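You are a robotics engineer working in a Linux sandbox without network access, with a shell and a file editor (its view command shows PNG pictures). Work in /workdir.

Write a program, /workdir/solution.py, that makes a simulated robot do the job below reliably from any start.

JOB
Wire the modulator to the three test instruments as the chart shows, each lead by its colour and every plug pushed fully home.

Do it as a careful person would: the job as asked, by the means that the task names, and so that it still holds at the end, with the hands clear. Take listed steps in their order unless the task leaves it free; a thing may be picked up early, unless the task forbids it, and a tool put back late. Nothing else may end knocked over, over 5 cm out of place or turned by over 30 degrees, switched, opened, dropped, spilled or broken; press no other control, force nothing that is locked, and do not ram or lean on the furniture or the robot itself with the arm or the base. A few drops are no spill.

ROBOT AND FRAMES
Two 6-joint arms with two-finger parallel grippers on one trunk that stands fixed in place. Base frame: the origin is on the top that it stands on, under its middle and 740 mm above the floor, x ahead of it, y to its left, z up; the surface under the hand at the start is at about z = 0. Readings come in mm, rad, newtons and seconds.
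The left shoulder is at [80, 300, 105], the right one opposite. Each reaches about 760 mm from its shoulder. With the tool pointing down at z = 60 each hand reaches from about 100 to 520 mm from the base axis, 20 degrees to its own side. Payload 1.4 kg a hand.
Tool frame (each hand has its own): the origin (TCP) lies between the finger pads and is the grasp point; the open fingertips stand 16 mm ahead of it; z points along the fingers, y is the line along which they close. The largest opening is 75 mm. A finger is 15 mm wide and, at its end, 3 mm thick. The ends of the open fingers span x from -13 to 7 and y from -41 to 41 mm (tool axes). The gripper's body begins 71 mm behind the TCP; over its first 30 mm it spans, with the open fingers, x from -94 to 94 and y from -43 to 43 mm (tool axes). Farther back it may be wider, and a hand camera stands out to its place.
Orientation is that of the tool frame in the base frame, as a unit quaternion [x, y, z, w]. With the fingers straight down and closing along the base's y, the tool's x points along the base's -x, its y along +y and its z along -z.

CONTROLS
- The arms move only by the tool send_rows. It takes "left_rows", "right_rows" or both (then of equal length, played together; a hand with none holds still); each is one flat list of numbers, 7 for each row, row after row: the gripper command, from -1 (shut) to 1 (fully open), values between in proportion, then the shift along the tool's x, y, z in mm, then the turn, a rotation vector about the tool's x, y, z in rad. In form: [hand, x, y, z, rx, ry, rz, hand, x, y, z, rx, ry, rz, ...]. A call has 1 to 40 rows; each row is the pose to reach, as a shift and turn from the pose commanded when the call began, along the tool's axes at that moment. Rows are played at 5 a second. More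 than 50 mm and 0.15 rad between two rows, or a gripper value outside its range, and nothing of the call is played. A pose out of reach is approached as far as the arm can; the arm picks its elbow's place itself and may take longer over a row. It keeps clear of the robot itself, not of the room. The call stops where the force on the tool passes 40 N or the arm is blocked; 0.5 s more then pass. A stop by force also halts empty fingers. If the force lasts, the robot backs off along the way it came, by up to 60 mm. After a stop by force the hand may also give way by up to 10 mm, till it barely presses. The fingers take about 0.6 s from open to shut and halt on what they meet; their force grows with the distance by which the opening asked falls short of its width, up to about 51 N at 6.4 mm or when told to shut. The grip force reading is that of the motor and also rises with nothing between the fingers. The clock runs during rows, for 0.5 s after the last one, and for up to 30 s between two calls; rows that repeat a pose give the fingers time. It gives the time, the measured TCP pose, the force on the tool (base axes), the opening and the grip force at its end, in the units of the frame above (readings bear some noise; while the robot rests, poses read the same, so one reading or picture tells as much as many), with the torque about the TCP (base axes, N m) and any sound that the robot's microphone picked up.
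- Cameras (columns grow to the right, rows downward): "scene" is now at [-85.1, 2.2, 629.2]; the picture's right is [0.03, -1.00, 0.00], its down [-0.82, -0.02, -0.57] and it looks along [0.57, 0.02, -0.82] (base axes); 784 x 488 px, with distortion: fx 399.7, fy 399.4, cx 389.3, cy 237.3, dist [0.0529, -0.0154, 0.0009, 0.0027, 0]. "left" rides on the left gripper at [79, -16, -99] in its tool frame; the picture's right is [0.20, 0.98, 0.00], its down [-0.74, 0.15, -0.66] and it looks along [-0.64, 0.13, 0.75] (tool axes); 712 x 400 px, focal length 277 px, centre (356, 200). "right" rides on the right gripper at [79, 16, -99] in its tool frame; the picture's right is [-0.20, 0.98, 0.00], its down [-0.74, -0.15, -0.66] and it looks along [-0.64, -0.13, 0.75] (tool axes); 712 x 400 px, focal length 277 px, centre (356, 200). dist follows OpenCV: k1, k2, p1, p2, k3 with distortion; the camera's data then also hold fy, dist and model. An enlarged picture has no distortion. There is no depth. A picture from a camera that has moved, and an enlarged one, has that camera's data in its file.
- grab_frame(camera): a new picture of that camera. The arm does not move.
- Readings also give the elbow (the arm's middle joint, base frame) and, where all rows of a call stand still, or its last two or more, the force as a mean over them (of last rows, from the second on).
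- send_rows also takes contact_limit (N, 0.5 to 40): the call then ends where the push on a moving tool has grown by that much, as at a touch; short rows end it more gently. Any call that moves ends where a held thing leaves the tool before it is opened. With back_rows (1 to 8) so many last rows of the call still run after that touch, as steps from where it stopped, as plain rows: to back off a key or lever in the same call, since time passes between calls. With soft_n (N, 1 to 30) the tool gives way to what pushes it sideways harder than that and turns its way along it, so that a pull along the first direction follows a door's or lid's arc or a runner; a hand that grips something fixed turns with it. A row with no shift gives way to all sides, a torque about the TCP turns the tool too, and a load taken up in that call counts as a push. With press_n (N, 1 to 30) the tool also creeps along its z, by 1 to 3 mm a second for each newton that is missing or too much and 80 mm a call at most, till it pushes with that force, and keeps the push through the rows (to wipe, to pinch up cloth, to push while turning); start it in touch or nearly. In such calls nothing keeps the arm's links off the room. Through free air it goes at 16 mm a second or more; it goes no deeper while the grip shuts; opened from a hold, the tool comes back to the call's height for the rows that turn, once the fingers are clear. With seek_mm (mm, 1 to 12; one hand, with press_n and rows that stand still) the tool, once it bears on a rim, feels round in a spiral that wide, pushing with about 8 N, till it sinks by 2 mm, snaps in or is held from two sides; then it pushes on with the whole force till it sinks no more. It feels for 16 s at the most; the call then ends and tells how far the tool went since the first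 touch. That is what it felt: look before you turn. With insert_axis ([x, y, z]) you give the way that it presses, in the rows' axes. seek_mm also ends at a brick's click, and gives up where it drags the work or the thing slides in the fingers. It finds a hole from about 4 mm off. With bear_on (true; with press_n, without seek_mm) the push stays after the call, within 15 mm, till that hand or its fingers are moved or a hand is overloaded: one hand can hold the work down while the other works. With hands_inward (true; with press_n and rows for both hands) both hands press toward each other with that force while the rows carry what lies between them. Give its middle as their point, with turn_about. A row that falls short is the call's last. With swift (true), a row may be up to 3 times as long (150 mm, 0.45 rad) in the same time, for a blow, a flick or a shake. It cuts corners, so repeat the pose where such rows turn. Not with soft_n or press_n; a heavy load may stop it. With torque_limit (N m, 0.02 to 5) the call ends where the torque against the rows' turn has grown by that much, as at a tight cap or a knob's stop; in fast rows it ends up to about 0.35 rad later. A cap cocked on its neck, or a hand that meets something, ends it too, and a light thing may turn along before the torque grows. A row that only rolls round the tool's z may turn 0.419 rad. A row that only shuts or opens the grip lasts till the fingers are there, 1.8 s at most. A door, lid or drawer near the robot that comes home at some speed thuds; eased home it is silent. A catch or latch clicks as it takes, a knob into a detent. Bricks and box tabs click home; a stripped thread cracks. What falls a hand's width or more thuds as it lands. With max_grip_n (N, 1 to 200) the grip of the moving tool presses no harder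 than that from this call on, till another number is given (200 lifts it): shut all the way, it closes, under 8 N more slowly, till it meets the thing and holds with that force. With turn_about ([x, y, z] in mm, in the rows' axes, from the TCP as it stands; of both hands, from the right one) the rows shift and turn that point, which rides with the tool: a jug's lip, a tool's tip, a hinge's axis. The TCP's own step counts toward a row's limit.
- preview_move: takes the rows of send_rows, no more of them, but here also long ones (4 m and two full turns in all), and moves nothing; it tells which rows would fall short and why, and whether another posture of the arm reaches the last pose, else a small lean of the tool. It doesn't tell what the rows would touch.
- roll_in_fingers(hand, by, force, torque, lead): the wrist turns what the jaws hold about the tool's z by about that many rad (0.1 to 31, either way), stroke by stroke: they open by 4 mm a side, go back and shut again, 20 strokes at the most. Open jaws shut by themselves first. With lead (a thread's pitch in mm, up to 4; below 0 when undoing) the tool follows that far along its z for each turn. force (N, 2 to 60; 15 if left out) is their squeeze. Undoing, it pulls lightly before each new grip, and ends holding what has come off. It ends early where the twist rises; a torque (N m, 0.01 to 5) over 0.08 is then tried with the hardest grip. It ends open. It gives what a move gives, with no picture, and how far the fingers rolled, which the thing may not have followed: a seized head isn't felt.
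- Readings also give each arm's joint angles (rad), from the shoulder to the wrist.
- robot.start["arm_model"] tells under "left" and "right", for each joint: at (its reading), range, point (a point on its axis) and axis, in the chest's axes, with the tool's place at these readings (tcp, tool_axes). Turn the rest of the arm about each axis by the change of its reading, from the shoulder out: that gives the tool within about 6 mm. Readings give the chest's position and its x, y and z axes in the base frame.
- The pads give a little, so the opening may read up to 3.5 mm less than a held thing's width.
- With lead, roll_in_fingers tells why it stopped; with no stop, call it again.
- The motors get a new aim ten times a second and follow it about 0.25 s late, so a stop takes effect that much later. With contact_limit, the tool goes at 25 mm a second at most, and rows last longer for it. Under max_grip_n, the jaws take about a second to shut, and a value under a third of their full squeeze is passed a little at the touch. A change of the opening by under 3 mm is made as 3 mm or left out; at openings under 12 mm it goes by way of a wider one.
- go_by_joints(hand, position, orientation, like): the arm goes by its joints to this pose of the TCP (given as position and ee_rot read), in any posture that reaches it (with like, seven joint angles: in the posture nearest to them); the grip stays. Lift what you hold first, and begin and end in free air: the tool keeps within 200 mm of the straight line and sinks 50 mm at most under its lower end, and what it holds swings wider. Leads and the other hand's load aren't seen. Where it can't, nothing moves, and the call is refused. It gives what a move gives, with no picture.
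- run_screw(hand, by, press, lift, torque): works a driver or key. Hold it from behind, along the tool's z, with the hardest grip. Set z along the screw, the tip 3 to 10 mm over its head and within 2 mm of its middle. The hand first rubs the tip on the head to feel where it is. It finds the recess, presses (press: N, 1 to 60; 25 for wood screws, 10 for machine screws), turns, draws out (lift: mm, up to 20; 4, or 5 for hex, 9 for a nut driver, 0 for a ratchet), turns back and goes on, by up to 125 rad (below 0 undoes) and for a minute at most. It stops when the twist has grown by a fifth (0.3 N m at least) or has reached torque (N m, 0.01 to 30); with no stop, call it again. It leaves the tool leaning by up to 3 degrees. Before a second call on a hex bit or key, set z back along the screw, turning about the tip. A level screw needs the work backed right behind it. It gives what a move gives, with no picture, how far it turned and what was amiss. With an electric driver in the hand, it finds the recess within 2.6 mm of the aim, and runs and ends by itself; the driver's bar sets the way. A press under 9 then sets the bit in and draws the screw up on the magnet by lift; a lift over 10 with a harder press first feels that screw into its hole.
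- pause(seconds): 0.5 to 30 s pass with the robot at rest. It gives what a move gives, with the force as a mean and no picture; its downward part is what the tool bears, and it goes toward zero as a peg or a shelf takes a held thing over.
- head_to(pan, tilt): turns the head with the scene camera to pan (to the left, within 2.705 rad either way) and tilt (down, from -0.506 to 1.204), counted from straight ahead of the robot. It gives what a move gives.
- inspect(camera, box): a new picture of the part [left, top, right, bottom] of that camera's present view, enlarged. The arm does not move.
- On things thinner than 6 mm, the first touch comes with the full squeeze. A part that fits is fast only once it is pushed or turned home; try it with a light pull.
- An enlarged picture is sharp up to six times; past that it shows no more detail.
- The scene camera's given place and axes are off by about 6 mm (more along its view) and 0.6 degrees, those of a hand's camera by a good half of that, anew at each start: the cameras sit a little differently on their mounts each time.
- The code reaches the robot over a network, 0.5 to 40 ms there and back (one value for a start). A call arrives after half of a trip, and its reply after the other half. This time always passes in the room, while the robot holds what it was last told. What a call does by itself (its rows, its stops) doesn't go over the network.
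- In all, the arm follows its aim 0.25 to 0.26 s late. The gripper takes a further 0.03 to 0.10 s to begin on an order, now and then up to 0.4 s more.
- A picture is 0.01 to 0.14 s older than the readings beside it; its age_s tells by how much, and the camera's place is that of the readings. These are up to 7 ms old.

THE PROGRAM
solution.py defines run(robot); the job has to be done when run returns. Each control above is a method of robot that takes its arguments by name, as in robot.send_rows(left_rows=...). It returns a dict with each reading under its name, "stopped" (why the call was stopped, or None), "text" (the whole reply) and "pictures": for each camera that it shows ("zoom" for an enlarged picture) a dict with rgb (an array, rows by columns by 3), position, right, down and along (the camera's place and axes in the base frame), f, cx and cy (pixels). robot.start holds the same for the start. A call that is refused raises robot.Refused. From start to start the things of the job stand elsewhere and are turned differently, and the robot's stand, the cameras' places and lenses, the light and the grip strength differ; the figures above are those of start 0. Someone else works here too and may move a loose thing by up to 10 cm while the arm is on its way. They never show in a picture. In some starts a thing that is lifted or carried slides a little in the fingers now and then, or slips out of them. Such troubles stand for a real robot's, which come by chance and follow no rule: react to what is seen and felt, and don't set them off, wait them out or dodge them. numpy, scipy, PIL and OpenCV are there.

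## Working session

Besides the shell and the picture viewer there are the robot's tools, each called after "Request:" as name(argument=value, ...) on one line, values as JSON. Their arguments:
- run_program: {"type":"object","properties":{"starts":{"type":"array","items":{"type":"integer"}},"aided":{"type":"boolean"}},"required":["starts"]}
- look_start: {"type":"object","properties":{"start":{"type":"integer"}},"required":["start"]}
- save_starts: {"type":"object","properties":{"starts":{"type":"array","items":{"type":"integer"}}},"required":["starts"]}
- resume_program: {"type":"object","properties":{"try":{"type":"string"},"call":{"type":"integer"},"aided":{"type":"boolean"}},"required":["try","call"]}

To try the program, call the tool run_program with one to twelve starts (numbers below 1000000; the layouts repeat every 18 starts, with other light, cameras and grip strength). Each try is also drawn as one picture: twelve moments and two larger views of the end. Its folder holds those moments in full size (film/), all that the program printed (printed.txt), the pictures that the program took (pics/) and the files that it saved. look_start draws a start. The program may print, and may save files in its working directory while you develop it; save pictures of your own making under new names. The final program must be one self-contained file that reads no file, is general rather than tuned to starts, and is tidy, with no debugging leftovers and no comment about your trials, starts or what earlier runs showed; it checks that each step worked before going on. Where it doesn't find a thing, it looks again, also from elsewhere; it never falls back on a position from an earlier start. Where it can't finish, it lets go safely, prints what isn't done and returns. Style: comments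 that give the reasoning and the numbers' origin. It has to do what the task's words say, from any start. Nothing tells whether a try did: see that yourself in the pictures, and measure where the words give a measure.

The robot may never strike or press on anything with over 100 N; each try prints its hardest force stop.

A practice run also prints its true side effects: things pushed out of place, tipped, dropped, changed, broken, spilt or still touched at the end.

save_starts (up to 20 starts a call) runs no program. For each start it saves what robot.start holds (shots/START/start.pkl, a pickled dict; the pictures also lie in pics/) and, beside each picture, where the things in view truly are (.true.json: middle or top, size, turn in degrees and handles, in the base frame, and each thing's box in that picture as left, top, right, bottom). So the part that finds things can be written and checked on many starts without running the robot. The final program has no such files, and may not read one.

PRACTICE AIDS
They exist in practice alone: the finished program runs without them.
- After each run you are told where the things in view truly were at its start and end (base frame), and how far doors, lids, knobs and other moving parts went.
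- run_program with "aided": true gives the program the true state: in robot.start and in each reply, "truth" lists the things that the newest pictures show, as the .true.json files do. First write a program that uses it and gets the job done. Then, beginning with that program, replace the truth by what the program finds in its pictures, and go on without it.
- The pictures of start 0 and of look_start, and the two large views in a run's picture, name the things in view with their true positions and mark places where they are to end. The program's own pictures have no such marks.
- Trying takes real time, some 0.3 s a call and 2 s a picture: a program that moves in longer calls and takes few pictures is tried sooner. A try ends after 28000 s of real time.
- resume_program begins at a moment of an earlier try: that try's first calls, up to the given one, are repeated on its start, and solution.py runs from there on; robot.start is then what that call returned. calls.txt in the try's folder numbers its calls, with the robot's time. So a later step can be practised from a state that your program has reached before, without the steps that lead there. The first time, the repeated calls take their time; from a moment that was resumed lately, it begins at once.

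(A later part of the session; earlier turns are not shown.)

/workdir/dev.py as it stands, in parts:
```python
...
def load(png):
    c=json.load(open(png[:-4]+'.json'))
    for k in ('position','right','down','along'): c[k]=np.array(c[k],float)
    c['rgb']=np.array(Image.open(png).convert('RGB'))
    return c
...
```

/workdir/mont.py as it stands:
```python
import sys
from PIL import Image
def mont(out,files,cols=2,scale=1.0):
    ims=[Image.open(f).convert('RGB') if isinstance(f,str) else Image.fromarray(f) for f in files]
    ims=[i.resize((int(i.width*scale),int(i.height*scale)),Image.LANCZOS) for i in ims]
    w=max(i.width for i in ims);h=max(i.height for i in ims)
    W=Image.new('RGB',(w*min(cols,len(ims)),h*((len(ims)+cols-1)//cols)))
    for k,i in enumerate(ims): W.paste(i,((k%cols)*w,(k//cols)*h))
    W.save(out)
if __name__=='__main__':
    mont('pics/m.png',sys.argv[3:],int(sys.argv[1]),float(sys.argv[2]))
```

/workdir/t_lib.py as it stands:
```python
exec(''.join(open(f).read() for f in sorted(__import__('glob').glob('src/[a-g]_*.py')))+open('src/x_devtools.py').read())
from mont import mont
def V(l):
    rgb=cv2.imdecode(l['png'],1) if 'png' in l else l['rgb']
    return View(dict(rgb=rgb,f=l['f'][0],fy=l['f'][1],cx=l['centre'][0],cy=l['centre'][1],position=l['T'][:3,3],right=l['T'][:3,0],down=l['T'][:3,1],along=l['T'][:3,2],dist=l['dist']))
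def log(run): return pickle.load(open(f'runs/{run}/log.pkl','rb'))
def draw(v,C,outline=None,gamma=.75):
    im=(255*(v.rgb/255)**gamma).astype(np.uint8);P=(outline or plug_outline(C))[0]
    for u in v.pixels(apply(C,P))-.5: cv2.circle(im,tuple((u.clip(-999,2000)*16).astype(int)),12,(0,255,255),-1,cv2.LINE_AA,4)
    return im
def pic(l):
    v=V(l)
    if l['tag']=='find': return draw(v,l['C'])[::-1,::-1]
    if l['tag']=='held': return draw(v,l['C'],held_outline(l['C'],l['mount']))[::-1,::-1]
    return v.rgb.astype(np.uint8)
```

Request:
run_program(starts=[216,217,218,219,220,221,222,223,224,225,226,227])

```text
start 216: the program ran to its end; ended at 1029 s after 1415 calls; force stops 1, the hardest at 45 N; side effects: none; picture: runs/036_start216/film.png
truly, at the start (base frame, mm): yellow lead middle [322.0, -64.0, 3.0]; yellow plug middle [400.0, 158.0, 7.0], turned -34.0 degrees; yellow plug middle [280.0, -293.0, 7.0], turned -172.0 degrees; white lead middle [178.0, 93.0, 3.0]; white plug middle [249.0, 317.0, 7.0], turned -33.0 degrees; white plug middle [145.0, -140.0, 7.0], turned -173.0 degrees; red lead middle [326.0, 89.0, 3.0]; red plug middle [360.0, 318.0, 7.0], turned -22.0 degrees; red plug middle [361.0, -131.0, 7.0], turned -143.0 degrees; black lead middle [290.0, -24.0, 4.0]; black plug middle [280.0, 208.0, 7.0], turned -14.0 degrees; black plug middle [332.0, -255.0, 7.0], turned -159.0 degrees; reject tray middle [395.0, 465.0, 14.0], turned -90.0 degrees; capacitor holder middle [280.0, 500.0, 6.0], turned -90.0 degrees; red thumb nut middle [328.0, 592.0, 110.0], turned -90.0 degrees; spacer sleeve middle [328.0, 592.0, 85.0], turned -90.0 degrees
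truly, at the end (base frame, mm): yellow lead middle [332.0, 311.0, 16.0]; yellow plug middle [438.0, 282.0, 40.0], turned -90.0 degrees; yellow plug middle [298.0, 305.0, 13.0], turned -50.0 degrees; white lead middle [321.0, 220.0, 17.0]; white plug middle [438.0, 226.0, 40.0], turned -90.0 degrees; white plug middle [438.0, 145.0, 40.0], turned -90.0 degrees; red lead middle [326.0, -40.0, 16.0]; red plug middle [436.0, 61.0, 39.0], turned 7.0 degrees; red plug middle [436.0, -103.0, 40.0], turned 40.0 degrees; black lead middle [334.0, -60.0, 17.0]; black plug middle [435.0, 19.0, 38.0], turned -91.0 degrees; black plug middle [436.0, -184.0, 40.0], turned -90.0 degrees; red thumb nut middle [328.0, 592.0, 110.0], turned -90.0 degrees; new capacitor middle [280.0, 500.0, 29.0], turned -90.0 degrees; spacer sleeve middle [328.0, 592.0, 85.0], turned -90.0 degrees; capacitor holder middle [280.0, 500.0, 6.0], turned -90.0 degrees
The red cord: it has slipped
The yellow plug: the plug does not go in
While withdrawing: the arm does not get to its place
The yellow cord: the fingers did not close on it alone
The yellow plug: stopped in row 2 (left hand): the force on the tool passed its limit at 45 N (the readings are from after the stop); the commanded pose is now the measured one
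The yellow plug: the plug is not where it was seen
The yellow plug: the plug is not where it was seen
The yellow cord: stopped in row 13 (left hand): the force on the tool changed by as much as was asked; the commanded pose now lies on the row's line, as far along as the tool got
Not done: no yellow plug in socket [4], counted from the left.
The white lead is in.
The red lead is in.
The black lead is in.
In doubt: the plug in socket 6 seems to stand out by 1.8 mm.

start 217: the program ran to its end; ended at 508 s after 549 calls; force stops 0; side effects: none; picture: runs/036_start217/film.png
truly, at the start (base frame, mm): yellow lead middle [305.0, 103.0, 3.0]; yellow plug middle [332.0, 337.0, 7.0], turned -22.0 degrees; yellow plug middle [317.0, -131.0, 7.0], turned -162.0 degrees; white lead middle [175.0, 120.0, 3.0]; white plug middle [197.0, 354.0, 7.0], turned -21.0 degrees; white plug middle [191.0, -114.0, 7.0], turned -161.0 degrees; red lead middle [345.0, 10.0, 3.0]; red plug middle [361.0, 243.0, 7.0], turned -19.0 degrees; red plug middle [366.0, -221.0, 7.0], turned -159.0 degrees; black lead middle [230.0, 41.0, 3.0]; black plug middle [232.0, 273.0, 7.0], turned -16.0 degrees; black plug middle [265.0, -189.0, 7.0], turned -156.0 degrees; reject tray middle [395.0, 465.0, 14.0], turned -90.0 degrees; red thumb nut middle [328.0, 592.0, 110.0], turned -90.0 degrees; spacer sleeve middle [328.0, 592.0, 85.0], turned -90.0 degrees; slotted guard middle [328.0, 650.0, 95.0], turned -90.0 degrees
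truly, at the end (base frame, mm): yellow lead middle [318.0, 187.0, 18.0]; yellow plug middle [438.0, 282.0, 40.0], turned -90.0 degrees; yellow plug middle [438.0, 103.0, 40.0], turned -90.0 degrees; white lead middle [313.0, 190.0, 20.0]; white plug middle [438.0, 226.0, 40.0], turned -90.0 degrees; white plug middle [438.0, 145.0, 40.0], turned -90.0 degrees; red lead middle [320.0, -3.0, 25.0]; red plug middle [436.0, -103.0, 40.0], turned -90.0 degrees; red plug middle [436.0, 61.0, 40.0], turned -91.0 degrees; black lead middle [329.0, -97.0, 19.0]; black plug middle [436.0, 19.0, 40.0], turned -90.0 degrees; black plug middle [436.0, -184.0, 40.0], turned -90.0 degrees; red thumb nut middle [328.0, 592.0, 110.0], turned -90.0 degrees; new capacitor middle [280.0, 500.0, 29.0], turned -90.0 degrees; spacer sleeve middle [328.0, 592.0, 85.0], turned -90.0 degrees; capacitor holder middle [280.0, 500.0, 6.0], turned -90.0 degrees
The yellow lead is in.
The white lead is in.
The red lead is in.
The black lead is in.

start 218: the program ran to its end; ended at 644 s after 594 calls; force stops 0; side effects: none; picture: runs/036_start218/film.png
truly, at the start (base frame, mm): yellow lead middle [255.0, -18.0, 4.0]; yellow plug middle [275.0, 216.0, 7.0], turned -17.0 degrees; yellow plug middle [276.0, -251.0, 7.0], turned -160.0 degrees; white lead middle [141.0, -33.0, 3.0]; white plug middle [173.0, 200.0, 7.0], turned -23.0 degrees; white plug middle [148.0, -268.0, 7.0], turned -163.0 degrees; red lead middle [309.0, -96.0, 3.0]; red plug middle [305.0, 137.0, 7.0], turned -14.0 degrees; red plug middle [350.0, -325.0, 7.0], turned -155.0 degrees; black lead middle [253.0, 13.0, 3.0]; black plug middle [220.0, 239.0, 7.0], turned -15.0 degrees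; black plug middle [334.0, -206.0, 7.0], turned -148.0 degrees; reject tray middle [345.0, 415.0, 14.0], turned -90.0 degrees; red thumb nut middle [278.0, 542.0, 110.0], turned -90.0 degrees; spacer sleeve middle [278.0, 542.0, 85.0], turned -90.0 degrees; slotted guard middle [278.0, 600.0, 95.0], turned -90.0 degrees
truly, at the end (base frame, mm): yellow lead middle [315.0, 194.0, 22.0]; yellow plug middle [388.0, 53.0, 40.0], turned -90.0 degrees; yellow plug middle [388.0, 232.0, 40.0], turned -90.0 degrees; white lead middle [277.0, 168.0, 19.0]; white plug middle [388.0, 95.0, 40.0], turned -91.0 degrees; white plug middle [388.0, 176.0, 40.0], turned -90.0 degrees; red lead middle [268.0, -82.0, 20.0]; red plug middle [386.0, 11.0, 40.0], turned -90.0 degrees; red plug middle [386.0, -153.0, 40.0], turned -90.0 degrees; black lead middle [275.0, -111.0, 21.0]; black plug middle [386.0, -31.0, 40.0], turned -90.0 degrees; black plug middle [386.0, -234.0, 40.0], turned -90.0 degrees; red thumb nut middle [278.0, 542.0, 110.0], turned -90.0 degrees; spacer sleeve middle [278.0, 542.0, 85.0], turned -90.0 degrees; new capacitor middle [230.0, 450.0, 29.0], turned -90.0 degrees; slotted guard middle [278.0, 600.0, 95.0], turned -90.0 degrees
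The yellow lead is in.
The white lead is in.
The red lead is in.
The black lead is in.

start 219: the program ran to its end; ended at 583 s after 582 calls; force stops 0; side effects: none; picture: runs/036_start219/film.png
truly, at the start (base frame, mm): yellow lead middle [386.0, -128.0, 3.0]; yellow plug middle [406.0, 106.0, 7.0], turned -20.0 degrees; yellow plug middle [404.0, -363.0, 7.0], turned -160.0 degrees; white lead middle [348.0, 10.0, 4.0]; white plug middle [325.0, 244.0, 7.0], turned -6.0 degrees; white plug middle [405.0, -219.0, 7.0], turned -152.0 degrees; red lead middle [364.0, -53.0, 4.0]; red plug middle [372.0, 178.0, 7.0], turned -11.0 degrees; red plug middle [394.0, -271.0, 9.0], turned -138.0 degrees; black lead middle [234.0, -63.0, 3.0]; black plug middle [244.0, 169.0, 7.0], turned -18.0 degrees; black plug middle [261.0, -294.0, 7.0], turned -158.0 degrees; reject tray middle [395.0, 365.0, 14.0], turned -90.0 degrees; new capacitor middle [280.0, 400.0, 29.0], turned -90.0 degrees; capacitor holder middle [280.0, 400.0, 6.0], turned -90.0 degrees; spacer sleeve middle [328.0, 492.0, 85.0], turned -90.0 degrees
truly, at the end (base frame, mm): yellow lead middle [321.0, 87.0, 20.0]; yellow plug middle [438.0, 3.0, 40.0], turned -90.0 degrees; yellow plug middle [438.0, 182.0, 40.0], turned -90.0 degrees; white lead middle [318.0, 84.0, 21.0]; white plug middle [438.0, 126.0, 40.0], turned -90.0 degrees; white plug middle [438.0, 45.0, 40.0], turned -90.0 degrees; red lead middle [317.0, -121.0, 19.0]; red plug middle [436.0, -39.0, 40.0], turned -90.0 degrees; red plug middle [436.0, -203.0, 40.0], turned -90.0 degrees; black lead middle [321.0, -185.0, 18.0]; black plug middle [436.0, -81.0, 40.0], turned -90.0 degrees; black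 plug middle [436.0, -284.0, 40.0], turned -90.0 degrees; red thumb nut middle [328.0, 492.0, 110.0], turned -90.0 degrees; spacer sleeve middle [328.0, 492.0, 85.0], turned -90.0 degrees; slotted guard middle [328.0, 550.0, 95.0], turned -90.0 degrees; new capacitor middle [280.0, 400.0, 29.0], turned -90.0 degrees
The yellow lead is in.
The white lead is in.
The red lead is in.
The black lead is in.
In doubt: the plug in socket 9 seems to stand out by 1.3 mm.

start 220: the program ran to its end; ended at 509 s after 509 calls; force stops 0; side effects: none; picture: runs/036_start220/film.png
truly, at the start (base frame, mm): yellow lead middle [341.0, 17.0, 3.0]; yellow plug middle [362.0, 251.0, 7.0], turned -21.0 degrees; yellow plug middle [355.0, -217.0, 7.0], turned -161.0 degrees; white lead middle [131.0, 73.0, 3.0]; white plug middle [182.0, 303.0, 7.0], turned -28.0 degrees; white plug middle [118.0, -161.0, 7.0], turned -168.0 degrees; red lead middle [336.0, -119.0, 5.0]; red plug middle [383.0, 109.0, 8.0], turned -107.0 degrees; red plug middle [346.0, -351.0, 7.0], turned -127.0 degrees; black lead middle [238.0, 11.0, 3.0]; black plug middle [286.0, 238.0, 7.0], turned -27.0 degrees; black plug middle [225.0, -222.0, 7.0], turned -168.0 degrees; reject tray middle [345.0, 415.0, 14.0], turned -90.0 degrees; red thumb nut middle [278.0, 542.0, 110.0], turned -90.0 degrees; spacer sleeve middle [278.0, 542.0, 85.0], turned -90.0 degrees; slotted guard middle [278.0, 600.0, 95.0], turned -90.0 degrees
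truly, at the end (base frame, mm): yellow lead middle [297.0, 99.0, 18.0]; yellow plug middle [388.0, 232.0, 40.0], turned -90.0 degrees; yellow plug middle [388.0, 53.0, 41.0], turned -90.0 degrees; white lead middle [265.0, 122.0, 19.0]; white plug middle [388.0, 176.0, 40.0], turned -90.0 degrees; white plug middle [388.0, 95.0, 40.0], turned -90.0 degrees; red lead middle [270.0, -81.0, 16.0]; red plug middle [386.0, 11.0, 40.0], turned -41.0 degrees; red plug middle [386.0, -153.0, 40.0], turned -85.0 degrees; black lead middle [270.0, -133.0, 20.0]; black plug middle [386.0, -31.0, 40.0], turned -90.0 degrees; black plug middle [386.0, -234.0, 40.0], turned -90.0 degrees; red thumb nut middle [278.0, 542.0, 110.0], turned -90.0 degrees; spacer sleeve middle [278.0, 542.0, 85.0], turned -90.0 degrees; new capacitor middle [230.0, 450.0, 29.0], turned -90.0 degrees; slotted guard middle [278.0, 600.0, 95.0], turned -90.0 degrees
The yellow lead is in.
The white lead is in.
The red lead is in.
The black lead is in.

start 221: the program ran to its end; ended at 486 s after 496 calls; force stops 0; side effects: none; picture: runs/036_start221/film.png
truly, at the start (base frame, mm): yellow lead middle [286.0, 85.0, 4.0]; yellow plug middle [258.0, 319.0, 7.0], turned -2.0 degrees; yellow plug middle [368.0, -131.0, 7.0], turned -139.0 degrees; white lead middle [159.0, 15.0, 3.0]; white plug middle [190.0, 248.0, 7.0], turned -23.0 degrees; white plug middle [167.0, -220.0, 7.0], turned -163.0 degrees; red lead middle [310.0, 0.0, 3.0]; red plug middle [298.0, 232.0, 7.0], turned -10.0 degrees; red plug middle [357.0, -224.0, 7.0], turned -147.0 degrees; black lead middle [220.0, -17.0, 3.0]; black plug middle [238.0, 215.0, 7.0], turned -20.0 degrees; black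 plug middle [238.0, -248.0, 7.0], turned -160.0 degrees; reject tray middle [345.0, 415.0, 14.0], turned -90.0 degrees; spacer sleeve middle [278.0, 542.0, 85.0], turned -90.0 degrees; charger middle [310.0, 600.0, 56.0], turned -90.0 degrees; slotted guard middle [278.0, 600.0, 95.0], turned -90.0 degrees
truly, at the end (base frame, mm): yellow lead middle [269.0, 134.0, 18.0]; yellow plug middle [388.0, 232.0, 40.0], turned -90.0 degrees; yellow plug middle [388.0, 53.0, 40.0], turned -90.0 degrees; white lead middle [263.0, 131.0, 20.0]; white plug middle [388.0, 176.0, 40.0], turned -90.0 degrees; white plug middle [388.0, 95.0, 40.0], turned -90.0 degrees; red lead middle [272.0, -92.0, 19.0]; red plug middle [386.0, 11.0, 40.0], turned -90.0 degrees; red plug middle [386.0, -153.0, 40.0], turned -90.0 degrees; black lead middle [270.0, -133.0, 20.0]; black plug middle [386.0, -31.0, 40.0], turned -90.0 degrees; black plug middle [386.0, -234.0, 40.0], turned -90.0 degrees; red thumb nut middle [278.0, 542.0, 110.0], turned -90.0 degrees; spacer sleeve middle [278.0, 542.0, 85.0], turned -90.0 degrees; new capacitor middle [230.0, 450.0, 29.0], turned -90.0 degrees; slotted guard middle [278.0, 600.0, 95.0], turned -90.0 degrees
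The yellow lead is in.
The white lead is in.
The red lead is in.
The black lead is in.

start 222: the program ran to its end; ended at 478 s after 471 calls; force stops 0; side effects: none; picture: runs/036_start222/film.png
truly, at the start (base frame, mm): yellow lead middle [308.0, 100.0, 3.0]; yellow plug middle [316.0, 334.0, 7.0], turned -19.0 degrees; yellow plug middle [336.0, -135.0, 7.0], turned -164.0 degrees; white lead middle [147.0, 107.0, 3.0]; white plug middle [213.0, 333.0, 7.0], turned -31.0 degrees; white plug middle [119.0, -126.0, 7.0], turned -172.0 degrees; red lead middle [287.0, -2.0, 3.0]; red plug middle [281.0, 225.0, 7.0], turned -26.0 degrees; red plug middle [356.0, -225.0, 7.0], turned -152.0 degrees; black lead middle [225.0, -50.0, 3.0]; black plug middle [207.0, 182.0, 7.0], turned -11.0 degrees; black plug middle [279.0, -276.0, 7.0], turned -151.0 degrees; reject tray middle [345.0, 465.0, 14.0], turned -90.0 degrees; new capacitor middle [230.0, 500.0, 29.0], turned -90.0 degrees; capacitor holder middle [230.0, 500.0, 6.0], turned -90.0 degrees; red thumb nut middle [278.0, 592.0, 110.0], turned -90.0 degrees
truly, at the end (base frame, mm): yellow lead middle [268.0, 185.0, 18.0]; yellow plug middle [388.0, 282.0, 40.0], turned -90.0 degrees; yellow plug middle [388.0, 103.0, 40.0], turned -90.0 degrees; white lead middle [263.0, 190.0, 19.0]; white plug middle [388.0, 226.0, 40.0], turned -90.0 degrees; white plug middle [388.0, 145.0, 40.0], turned -90.0 degrees; red lead middle [267.0, -26.0, 18.0]; red plug middle [386.0, 61.0, 40.0], turned -90.0 degrees; red plug middle [386.0, -103.0, 40.0], turned -90.0 degrees; black lead middle [270.0, -85.0, 20.0]; black plug middle [386.0, 19.0, 40.0], turned -90.0 degrees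; black plug middle [386.0, -184.0, 40.0], turned -90.0 degrees; red thumb nut middle [278.0, 592.0, 110.0], turned -90.0 degrees; new capacitor middle [230.0, 500.0, 29.0], turned -90.0 degrees; spacer sleeve middle [278.0, 592.0, 85.0], turned -90.0 degrees; reject tray middle [345.0, 465.0, 14.0], turned -90.0 degrees
The yellow lead is in.
The white lead is in.
The red lead is in.
The black lead is in.

start 223: the program ran to its end; ended at 712 s after 723 calls; force stops 0; side effects: none; picture: runs/036_start223/film.png
truly, at the start (base frame, mm): yellow lead middle [303.0, -104.0, 3.0]; yellow plug middle [343.0, 128.0, 7.0], turned -25.0 degrees; yellow plug middle [301.0, -339.0, 7.0], turned -165.0 degrees; white lead middle [160.0, -91.0, 4.0]; white plug middle [160.0, 143.0, 7.0], turned -18.0 degrees; white plug middle [195.0, -322.0, 7.0], turned -154.0 degrees; red lead middle [315.0, 74.0, 3.0]; red plug middle [360.0, 302.0, 7.0], turned -26.0 degrees; red plug middle [307.0, -159.0, 7.0], turned -166.0 degrees; black lead middle [168.0, 59.0, 3.0]; black plug middle [231.0, 280.0, 7.0], turned -29.0 degrees; black plug middle [136.0, -161.0, 7.0], turned -158.0 degrees; reject tray middle [345.0, 415.0, 14.0], turned -90.0 degrees; red thumb nut middle [278.0, 542.0, 110.0], turned -90.0 degrees; spacer sleeve middle [278.0, 542.0, 85.0], turned -90.0 degrees; charger middle [310.0, 600.0, 56.0], turned -90.0 degrees
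truly, at the end (base frame, mm): yellow lead middle [267.0, 138.0, 25.0]; yellow plug middle [388.0, 53.0, 40.0], turned -90.0 degrees; yellow plug middle [388.0, 232.0, 40.0], turned -90.0 degrees; white lead middle [296.0, 76.0, 22.0]; white plug middle [388.0, 95.0, 40.0], turned -90.0 degrees; white plug middle [388.0, 176.0, 40.0], turned -90.0 degrees; red lead middle [267.0, -76.0, 18.0]; red plug middle [386.0, 11.0, 40.0], turned -90.0 degrees; red plug middle [386.0, -153.0, 40.0], turned -90.0 degrees; black lead middle [272.0, -129.0, 22.0]; black plug middle [386.0, -31.0, 40.0], turned 90.0 degrees; black plug middle [386.0, -234.0, 40.0], turned 90.0 degrees; red thumb nut middle [278.0, 542.0, 110.0], turned -90.0 degrees; spacer sleeve middle [278.0, 542.0, 85.0], turned -90.0 degrees; new capacitor middle [230.0, 450.0, 29.0], turned -90.0 degrees; slotted guard middle [278.0, 600.0, 95.0], turned -90.0 degrees
The yellow lead is in.
The white lead is in.
The red lead is in.
The black lead is in.

start 224: the program ran to its end; ended at 530 s after 531 calls; force stops 0; side effects: none; picture: runs/036_start224/film.png
truly, at the start (base frame, mm): yellow lead middle [247.0, -13.0, 4.0]; yellow plug middle [271.0, 210.0, 7.0], turned -37.0 degrees; yellow plug middle [272.0, -248.0, 7.0], turned -170.0 degrees; white lead middle [153.0, -8.0, 3.0]; white plug middle [182.0, 225.0, 7.0], turned -22.0 degrees; white plug middle [162.0, -243.0, 7.0], turned -163.0 degrees; red lead middle [282.0, 51.0, 4.0]; red plug middle [253.0, 280.0, 7.0], turned -12.0 degrees; red plug middle [344.0, -173.0, 7.0], turned -150.0 degrees; black lead middle [257.0, -16.0, 3.0]; black plug middle [324.0, 207.0, 7.0], turned -31.0 degrees; black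 plug middle [222.0, -246.0, 7.0], turned -173.0 degrees; reject tray middle [345.0, 415.0, 14.0], turned -90.0 degrees; red thumb nut middle [278.0, 542.0, 110.0], turned -90.0 degrees; spacer sleeve middle [278.0, 542.0, 85.0], turned -90.0 degrees; slotted guard middle [278.0, 600.0, 95.0], turned -90.0 degrees
truly, at the end (base frame, mm): yellow lead middle [268.0, 152.0, 24.0]; yellow plug middle [388.0, 53.0, 40.0], turned -90.0 degrees; yellow plug middle [388.0, 232.0, 40.0], turned -91.0 degrees; white lead middle [264.0, 141.0, 17.0]; white plug middle [388.0, 176.0, 40.0], turned -90.0 degrees; white plug middle [388.0, 95.0, 40.0], turned -90.0 degrees; red lead middle [267.0, -71.0, 19.0]; red plug middle [386.0, 11.0, 40.0], turned -90.0 degrees; red plug middle [386.0, -153.0, 40.0], turned -90.0 degrees; black lead middle [271.0, -134.0, 18.0]; black plug middle [386.0, -31.0, 40.0], turned -90.0 degrees; black plug middle [386.0, -234.0, 40.0], turned -90.0 degrees; red thumb nut middle [278.0, 542.0, 110.0], turned -90.0 degrees; spacer sleeve middle [278.0, 542.0, 85.0], turned -90.0 degrees; new capacitor middle [230.0, 450.0, 29.0], turned -90.0 degrees; slotted guard middle [278.0, 600.0, 95.0], turned -90.0 degrees
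The yellow lead is in.
The white lead is in.
The red lead is in.
The black lead is in.

start 225: the program ran to its end; ended at 713 s after 792 calls; force stops 1, the hardest at 42 N; side effects: none; picture: runs/036_start225/film.png
truly, at the start (base frame, mm): yellow lead middle [261.0, -61.0, 3.0]; yellow plug middle [304.0, 167.0, 7.0], turned -32.0 degrees; yellow plug middle [281.0, -295.0, 7.0], turned -160.0 degrees; white lead middle [99.0, 85.0, 4.0]; white plug middle [154.0, 313.0, 7.0], turned -26.0 degrees; white plug middle [95.0, -146.0, 7.0], turned -158.0 degrees; red lead middle [254.0, 65.0, 4.0]; red plug middle [294.0, 293.0, 7.0], turned -22.0 degrees; red plug middle [242.0, -162.0, 7.0], turned -159.0 degrees; black lead middle [117.0, -3.0, 3.0]; black plug middle [-19.0, 138.0, 10.0], turned -77.0 degrees; black plug middle [174.0, -225.0, 8.0], turned -72.0 degrees; reject tray middle [295.0, 465.0, 14.0], turned -90.0 degrees; wiring chart middle [550.0, -52.0, 133.0], turned -89.0 degrees; new capacitor middle [180.0, 500.0, 29.0], turned -90.0 degrees; capacitor holder middle [180.0, 500.0, 6.0], turned -90.0 degrees
truly, at the end (base frame, mm): yellow lead middle [267.0, 137.0, 23.0]; yellow plug middle [338.0, 103.0, 40.0], turned -90.0 degrees; yellow plug middle [337.0, 282.0, 40.0], turned -89.0 degrees; white lead middle [213.0, 188.0, 19.0]; white plug middle [338.0, 226.0, 40.0], turned -90.0 degrees; white plug middle [338.0, 145.0, 40.0], turned -90.0 degrees; red lead middle [225.0, 1.0, 16.0]; red plug middle [336.0, 61.0, 40.0], turned -90.0 degrees; red plug middle [336.0, -103.0, 40.0], turned -90.0 degrees; black lead middle [278.0, -35.0, 24.0]; black plug middle [336.0, 19.0, 40.0], turned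 90.0 degrees; black plug middle [336.0, -184.0, 40.0], turned 90.0 degrees; red thumb nut middle [228.0, 592.0, 110.0], turned -90.0 degrees; spacer sleeve middle [228.0, 592.0, 85.0], turned -90.0 degrees; reject tray middle [295.0, 465.0, 14.0], turned -90.0 degrees; new capacitor middle [180.0, 500.0, 29.0], turned -90.0 degrees
The yellow lead is in.
The white lead is in.
The red lead is in.
The black lead is in.

start 226: the program ran to its end; ended at 611 s after 687 calls; force stops 0; side effects: none; picture: runs/036_start226/film.png
truly, at the start (base frame, mm): yellow lead middle [213.0, 94.0, 3.0]; yellow plug middle [269.0, 322.0, 7.0], turned -29.0 degrees; yellow plug middle [194.0, -140.0, 7.0], turned -169.0 degrees; white lead middle [118.0, 14.0, 3.0]; white plug middle [132.0, 249.0, 7.0], turned -19.0 degrees; white plug middle [142.0, -219.0, 7.0], turned -159.0 degrees; red lead middle [230.0, -46.0, 3.0]; red plug middle [257.0, 186.0, 7.0], turned -22.0 degrees; red plug middle [239.0, -278.0, 7.0], turned -162.0 degrees; black lead middle [166.0, 9.0, 3.0]; black plug middle [176.0, 241.0, 7.0], turned -18.0 degrees; black plug middle [193.0, -222.0, 7.0], turned -158.0 degrees; reject tray middle [295.0, 465.0, 14.0], turned -90.0 degrees; wiring chart middle [558.0, 39.0, 133.0], turned -90.0 degrees; new capacitor middle [180.0, 500.0, 29.0], turned -90.0 degrees; capacitor holder middle [180.0, 500.0, 6.0], turned -90.0 degrees
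truly, at the end (base frame, mm): yellow lead middle [224.0, 174.0, 19.0]; yellow plug middle [338.0, 282.0, 40.0], turned -90.0 degrees; yellow plug middle [338.0, 103.0, 40.0], turned -90.0 degrees; white lead middle [215.0, 188.0, 23.0]; white plug middle [338.0, 226.0, 40.0], turned 90.0 degrees; white plug middle [338.0, 145.0, 40.0], turned 90.0 degrees; red lead middle [217.0, -27.0, 17.0]; red plug middle [336.0, 61.0, 40.0], turned -90.0 degrees; red plug middle [336.0, -103.0, 40.0], turned -90.0 degrees; black lead middle [221.0, -86.0, 19.0]; black plug middle [336.0, 19.0, 40.0], turned -90.0 degrees; black plug middle [336.0, -184.0, 40.0], turned -89.0 degrees; red thumb nut middle [228.0, 592.0, 110.0], turned -90.0 degrees; spacer sleeve middle [228.0, 592.0, 85.0], turned -90.0 degrees; reject tray middle [295.0, 465.0, 14.0], turned -90.0 degrees; new capacitor middle [180.0, 500.0, 29.0], turned -90.0 degrees
The white cord: it has slipped
The yellow lead is in.
The white lead is in.
The red lead is in.
The black lead is in.

start 227: the program ran to its end; ended at 550 s after 552 calls; force stops 0; side effects: none; picture: runs/036_start227/film.png
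truly, at the start (base frame, mm): yellow lead middle [275.0, 87.0, 3.0]; yellow plug middle [346.0, 311.0, 7.0], turned -33.0 degrees; yellow plug middle [241.0, -146.0, 7.0], turned -173.0 degrees; white lead middle [136.0, 30.0, 3.0]; white plug middle [137.0, 265.0, 7.0], turned -15.0 degrees; white plug middle [174.0, -202.0, 7.0], turned -156.0 degrees; red lead middle [347.0, -79.0, 3.0]; red plug middle [366.0, 153.0, 7.0], turned -20.0 degrees; red plug middle [364.0, -311.0, 7.0], turned -160.0 degrees; black lead middle [205.0, 18.0, 3.0]; black plug middle [225.0, 250.0, 7.0], turned -20.0 degrees; black plug middle [222.0, -214.0, 7.0], turned -161.0 degrees; reject tray middle [345.0, 415.0, 14.0], turned -90.0 degrees; red thumb nut middle [278.0, 542.0, 110.0], turned -90.0 degrees; slotted guard middle [278.0, 600.0, 95.0], turned -90.0 degrees; charger middle [310.0, 600.0, 56.0], turned -90.0 degrees
truly, at the end (base frame, mm): yellow lead middle [268.0, 138.0, 18.0]; yellow plug middle [388.0, 232.0, 40.0], turned -90.0 degrees; yellow plug middle [388.0, 53.0, 40.0], turned -90.0 degrees; white lead middle [263.0, 137.0, 20.0]; white plug middle [388.0, 176.0, 40.0], turned -90.0 degrees; white plug middle [388.0, 95.0, 40.0], turned -90.0 degrees; red lead middle [267.0, -71.0, 18.0]; red plug middle [386.0, 11.0, 40.0], turned -90.0 degrees; red plug middle [386.0, -153.0, 40.0], turned -90.0 degrees; black lead middle [271.0, -136.0, 18.0]; black plug middle [386.0, -31.0, 40.0], turned -90.0 degrees; black plug middle [386.0, -234.0, 40.0], turned -90.0 degrees; red thumb nut middle [278.0, 542.0, 110.0], turned -90.0 degrees; spacer sleeve middle [278.0, 542.0, 85.0], turned -90.0 degrees; new capacitor middle [230.0, 450.0, 29.0], turned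 -90.0 degrees; slotted guard middle [278.0, 600.0, 95.0], turned -90.0 degrees
The yellow lead is in.
The white lead is in.
The red lead is in.
The black lead is in.
```

```bash
cd /workdir; ls runs/036_start216/pics | wc -l; head -c 600 runs/036_start216/calls.txt; ls runs/036_start216/pics | sed -n '1,12p'; cat t_top.py
```

```text
718
1 3.0 s send_rows
2 5.9 s send_rows
3 7.0 s head_to
4 7.0 s grab_frame
5 9.5 s inspect
6 12.7 s send_rows
7 12.7 s inspect
8 12.8 s preview_move
9 14.9 s send_rows
10 14.9 s grab_frame
11 15.5 s preview_move
12 17.2 s send_rows
13 17.2 s grab_frame
14 17.3 s preview_move
15 19.6 s send_rows
16 19.6 s grab_frame
17 23.2 s send_rows
18 26.1 s send_rows
19 26.2 s inspect
20 26.3 s preview_move
21 28.4 s send_rows
22 28.4 s grab_frame
23 28.5 s preview_move
24 30.4 s send_rows
25 30.4 s grab_frame
26 30.6 s preview_move
27 32.9 s send_rows
28 32.9 s grab_frame
29 36.7 s send_rows
30 36.7 s preview000_left.json
000_left.png
000_right.json
000_right.png
000_scene.json
000_scene.png
005_scene.json
005_scene.png
006_zoom.json
006_zoom.png
009_zoom.json
009_zoom.png
import sys
args=sys.argv[1:];sys.argv=sys.argv[:1]
exec(open('t_lib.py').read())
ims=[]
for a in args:
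    run,ns=a.split(':');L=[l for l in log(run) if l['tag']=='tile']
    for n in (ns.split(',') if ns else sorted({l['group'] for l in L})):
        g=min({l['group'] for l in L},key=lambda g:abs(g-int(n)));T=[l for l in L if l['group']==g]
        X,Y=np.meshgrid(np.arange(10,-350,-1.),np.arange(420,-440,-1.),indexing='ij');P=apply(T[0]['row'],np.stack([X,Y,0*X+7],-1))
        rgb=np.zeros(P.shape,np.float32)
        for l in T:
            v=V(l);m=v.inside(v.project(P),2);rgb[m]=v.sample(v.rgb,P)[m]
        im=rgb.astype(np.uint8);cv2.putText(im,f'{run} {g}',(5,350),0,.8,(255,255,0),2);ims.append(im)
mont('pics/m.png',ims,3,.55)
```

View /workdir/runs/036_start216/film.png

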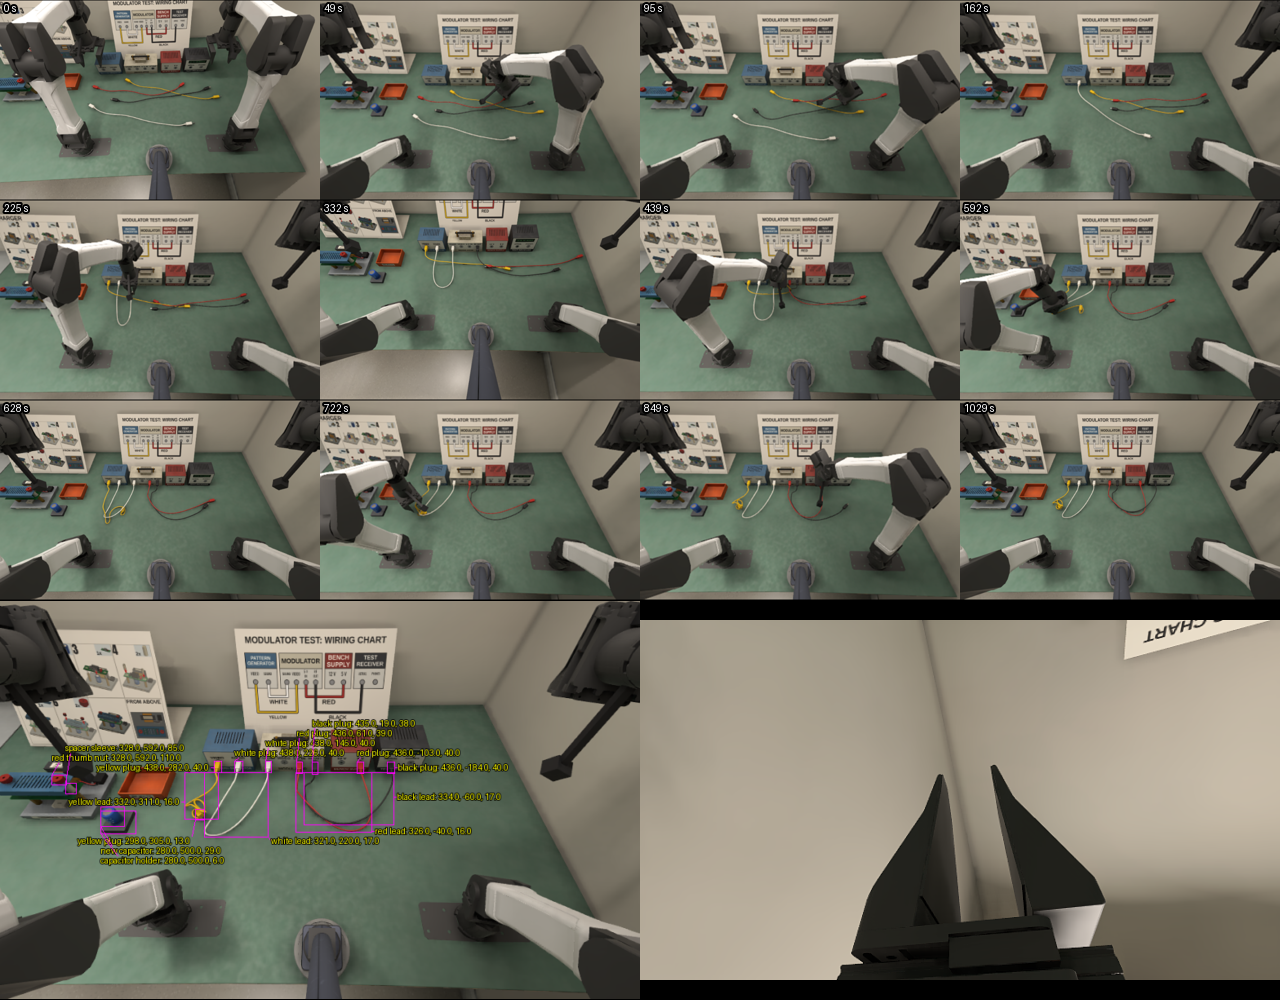

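```bash
cd /workdir; cat > t_f.py <<'E'
# pictures of a final-build run: run lo hi kind(scene zooms 's', hand 'h') step
import sys,json,glob,cv2,numpy as np
from mont import mont
run,lo,hi,kind=sys.argv[1],int(sys.argv[2]),int(sys.argv[3]),sys.argv[4];step=int(sys.argv[5]) if len(sys.argv)>5 else 1
out=[]
for f in sorted(glob.glob(f'runs/{run}/pics/*.json'),key=lambda f:int(f.split('/')[-1].split('_')[0])):
    n=int(f.split('/')[-1].split('_')[0])
    if not lo<=n<=hi: continue
    j=json.load(open(f));j=j.get('camera',j) if isinstance(j.get('camera'),dict) else j
    z=j['position'][2];zoom='zoom' in f
    k='s' if z>550 and zoom and j['f']<1700 else 'e' if z>550 else 'z' if zoom else 'h'
    if k in kind: out.append((n,k,f[:-4]+'png'))
out=out[::step];print([(n,k) for n,k,_ in out])
ims=[]
for n,k,f in out[:20]:
    im=cv2.imread(f)[...,::-1]
    if k in 'hz': im=im[::-1,::-1]
    im=cv2.resize(np.ascontiguousarray(im),(400,240));cv2.putText(im,str(n),(5,25),0,.8,(255,255,0),2);ims.append(im)
mont('pics/m.png',ims,4,.9)
E
awk '{if ($2>325 && $2<800 && $4=="head_to") print}' runs/036_start216/calls.txt | tr '\n' ';'; awk '$2>415 && $2<417' runs/036_start216/calls.txt | head -2;  awk '$2>590 && $2<595' runs/036_start216/calls.txt | head -2; python t_f.py 036_start216 330 1000 s 2
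```

```text
317 332.0 s head_to;321 333.8 s head_to;539 560.1 s head_to;543 561.9 s head_to;603 625.7 s head_to;607 627.5 s head_to;627 646.0 s head_to;631 647.8 s head_to;405 416.0 s send_rows
406 416.0 s inspect
560 591.6 s send_rows
561 592.5 s send_rows
[(349, 's'), (353, 's'), (404, 's'), (439, 's'), (557, 's'), (580, 's'), (584, 's'), (613, 's'), (646, 's'), (650, 's'), (670, 's'), (674, 's'), (698, 's'), (730, 's'), (763, 's'), (849, 's'), (874, 's'), (958, 's')]
```

View /workdir/pics/m.png

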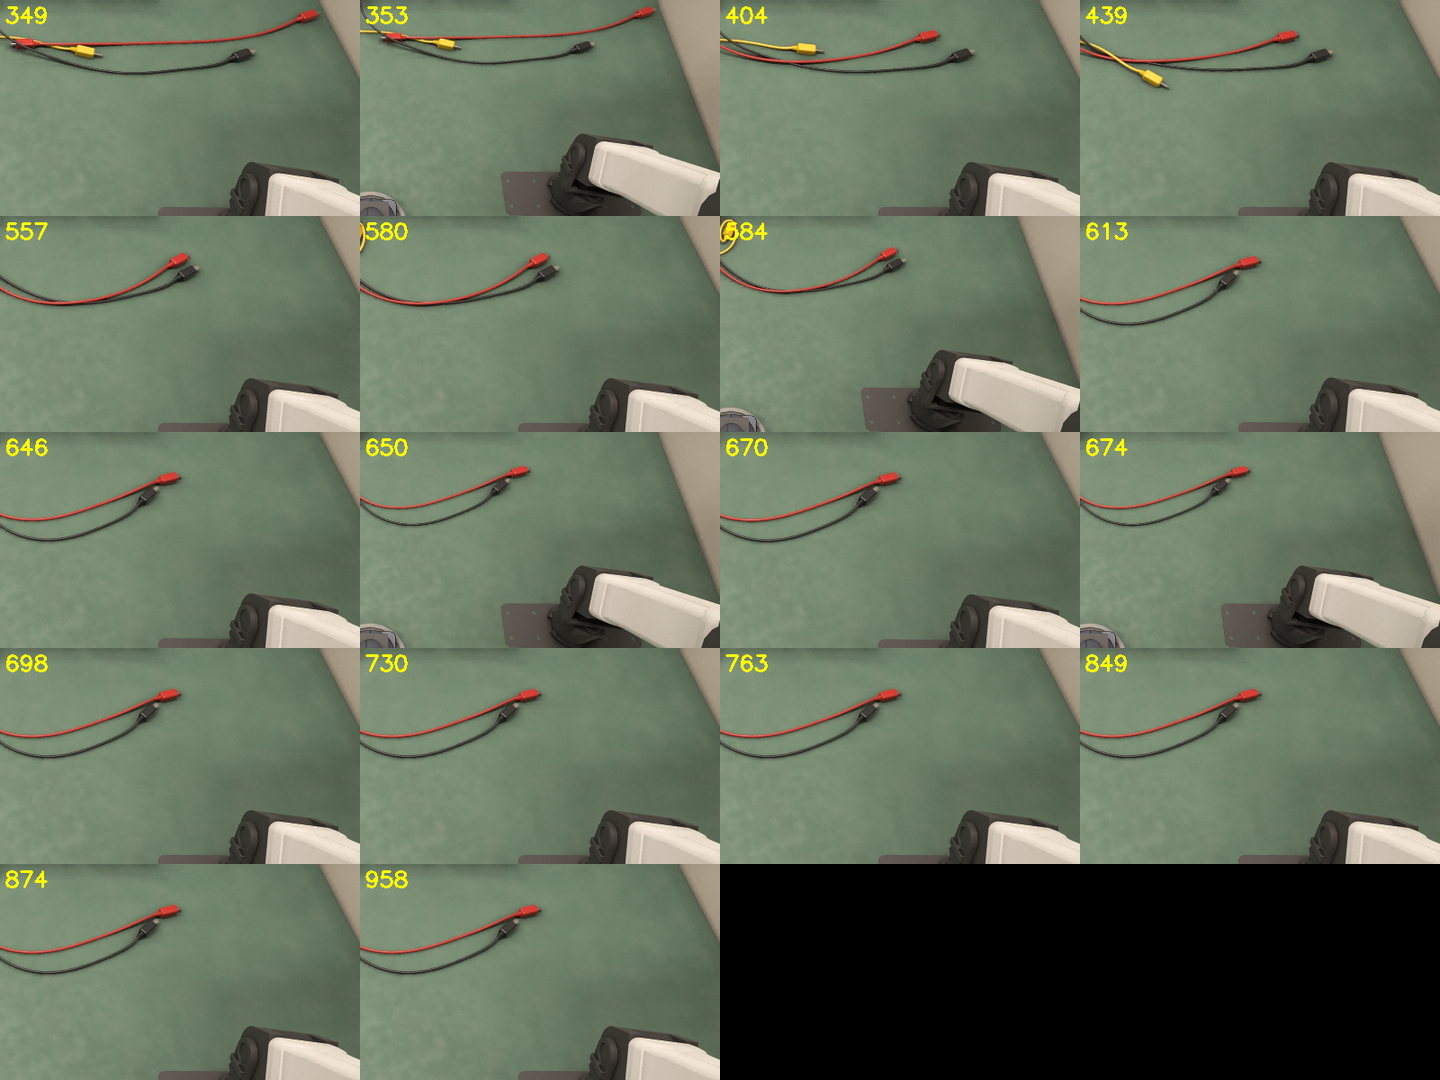

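```bash
cd /workdir; python t_f.py 036_start216 440 556 hz 3; cp pics/m.png pics/m1.png; python - <<'E'
import cv2,numpy as np,glob
from mont import mont
ims=[]
for n in (440,558,614,647,671,699,731,764):
    im=cv2.imread(glob.glob(f'/workdir/runs/036_start216/pics/{n}_zoom.png')[0])[...,::-1];h,w=im.shape[:2]
    im=cv2.resize(np.ascontiguousarray(im[:int(h*.7),int(w*.15):]),(480,250));cv2.putText(im,str(n),(5,25),0,.8,(255,255,0),2);ims.append(im)
mont('/workdir/pics/m.png',ims,3,1)
E
```

```text
[(444, 'z'), (453, 'z'), (459, 'h'), (466, 'h'), (472, 'h'), (488, 'z'), (494, 'h'), (500, 'h'), (506, 'h'), (524, 'h'), (530, 'h'), (536, 'h')]
```

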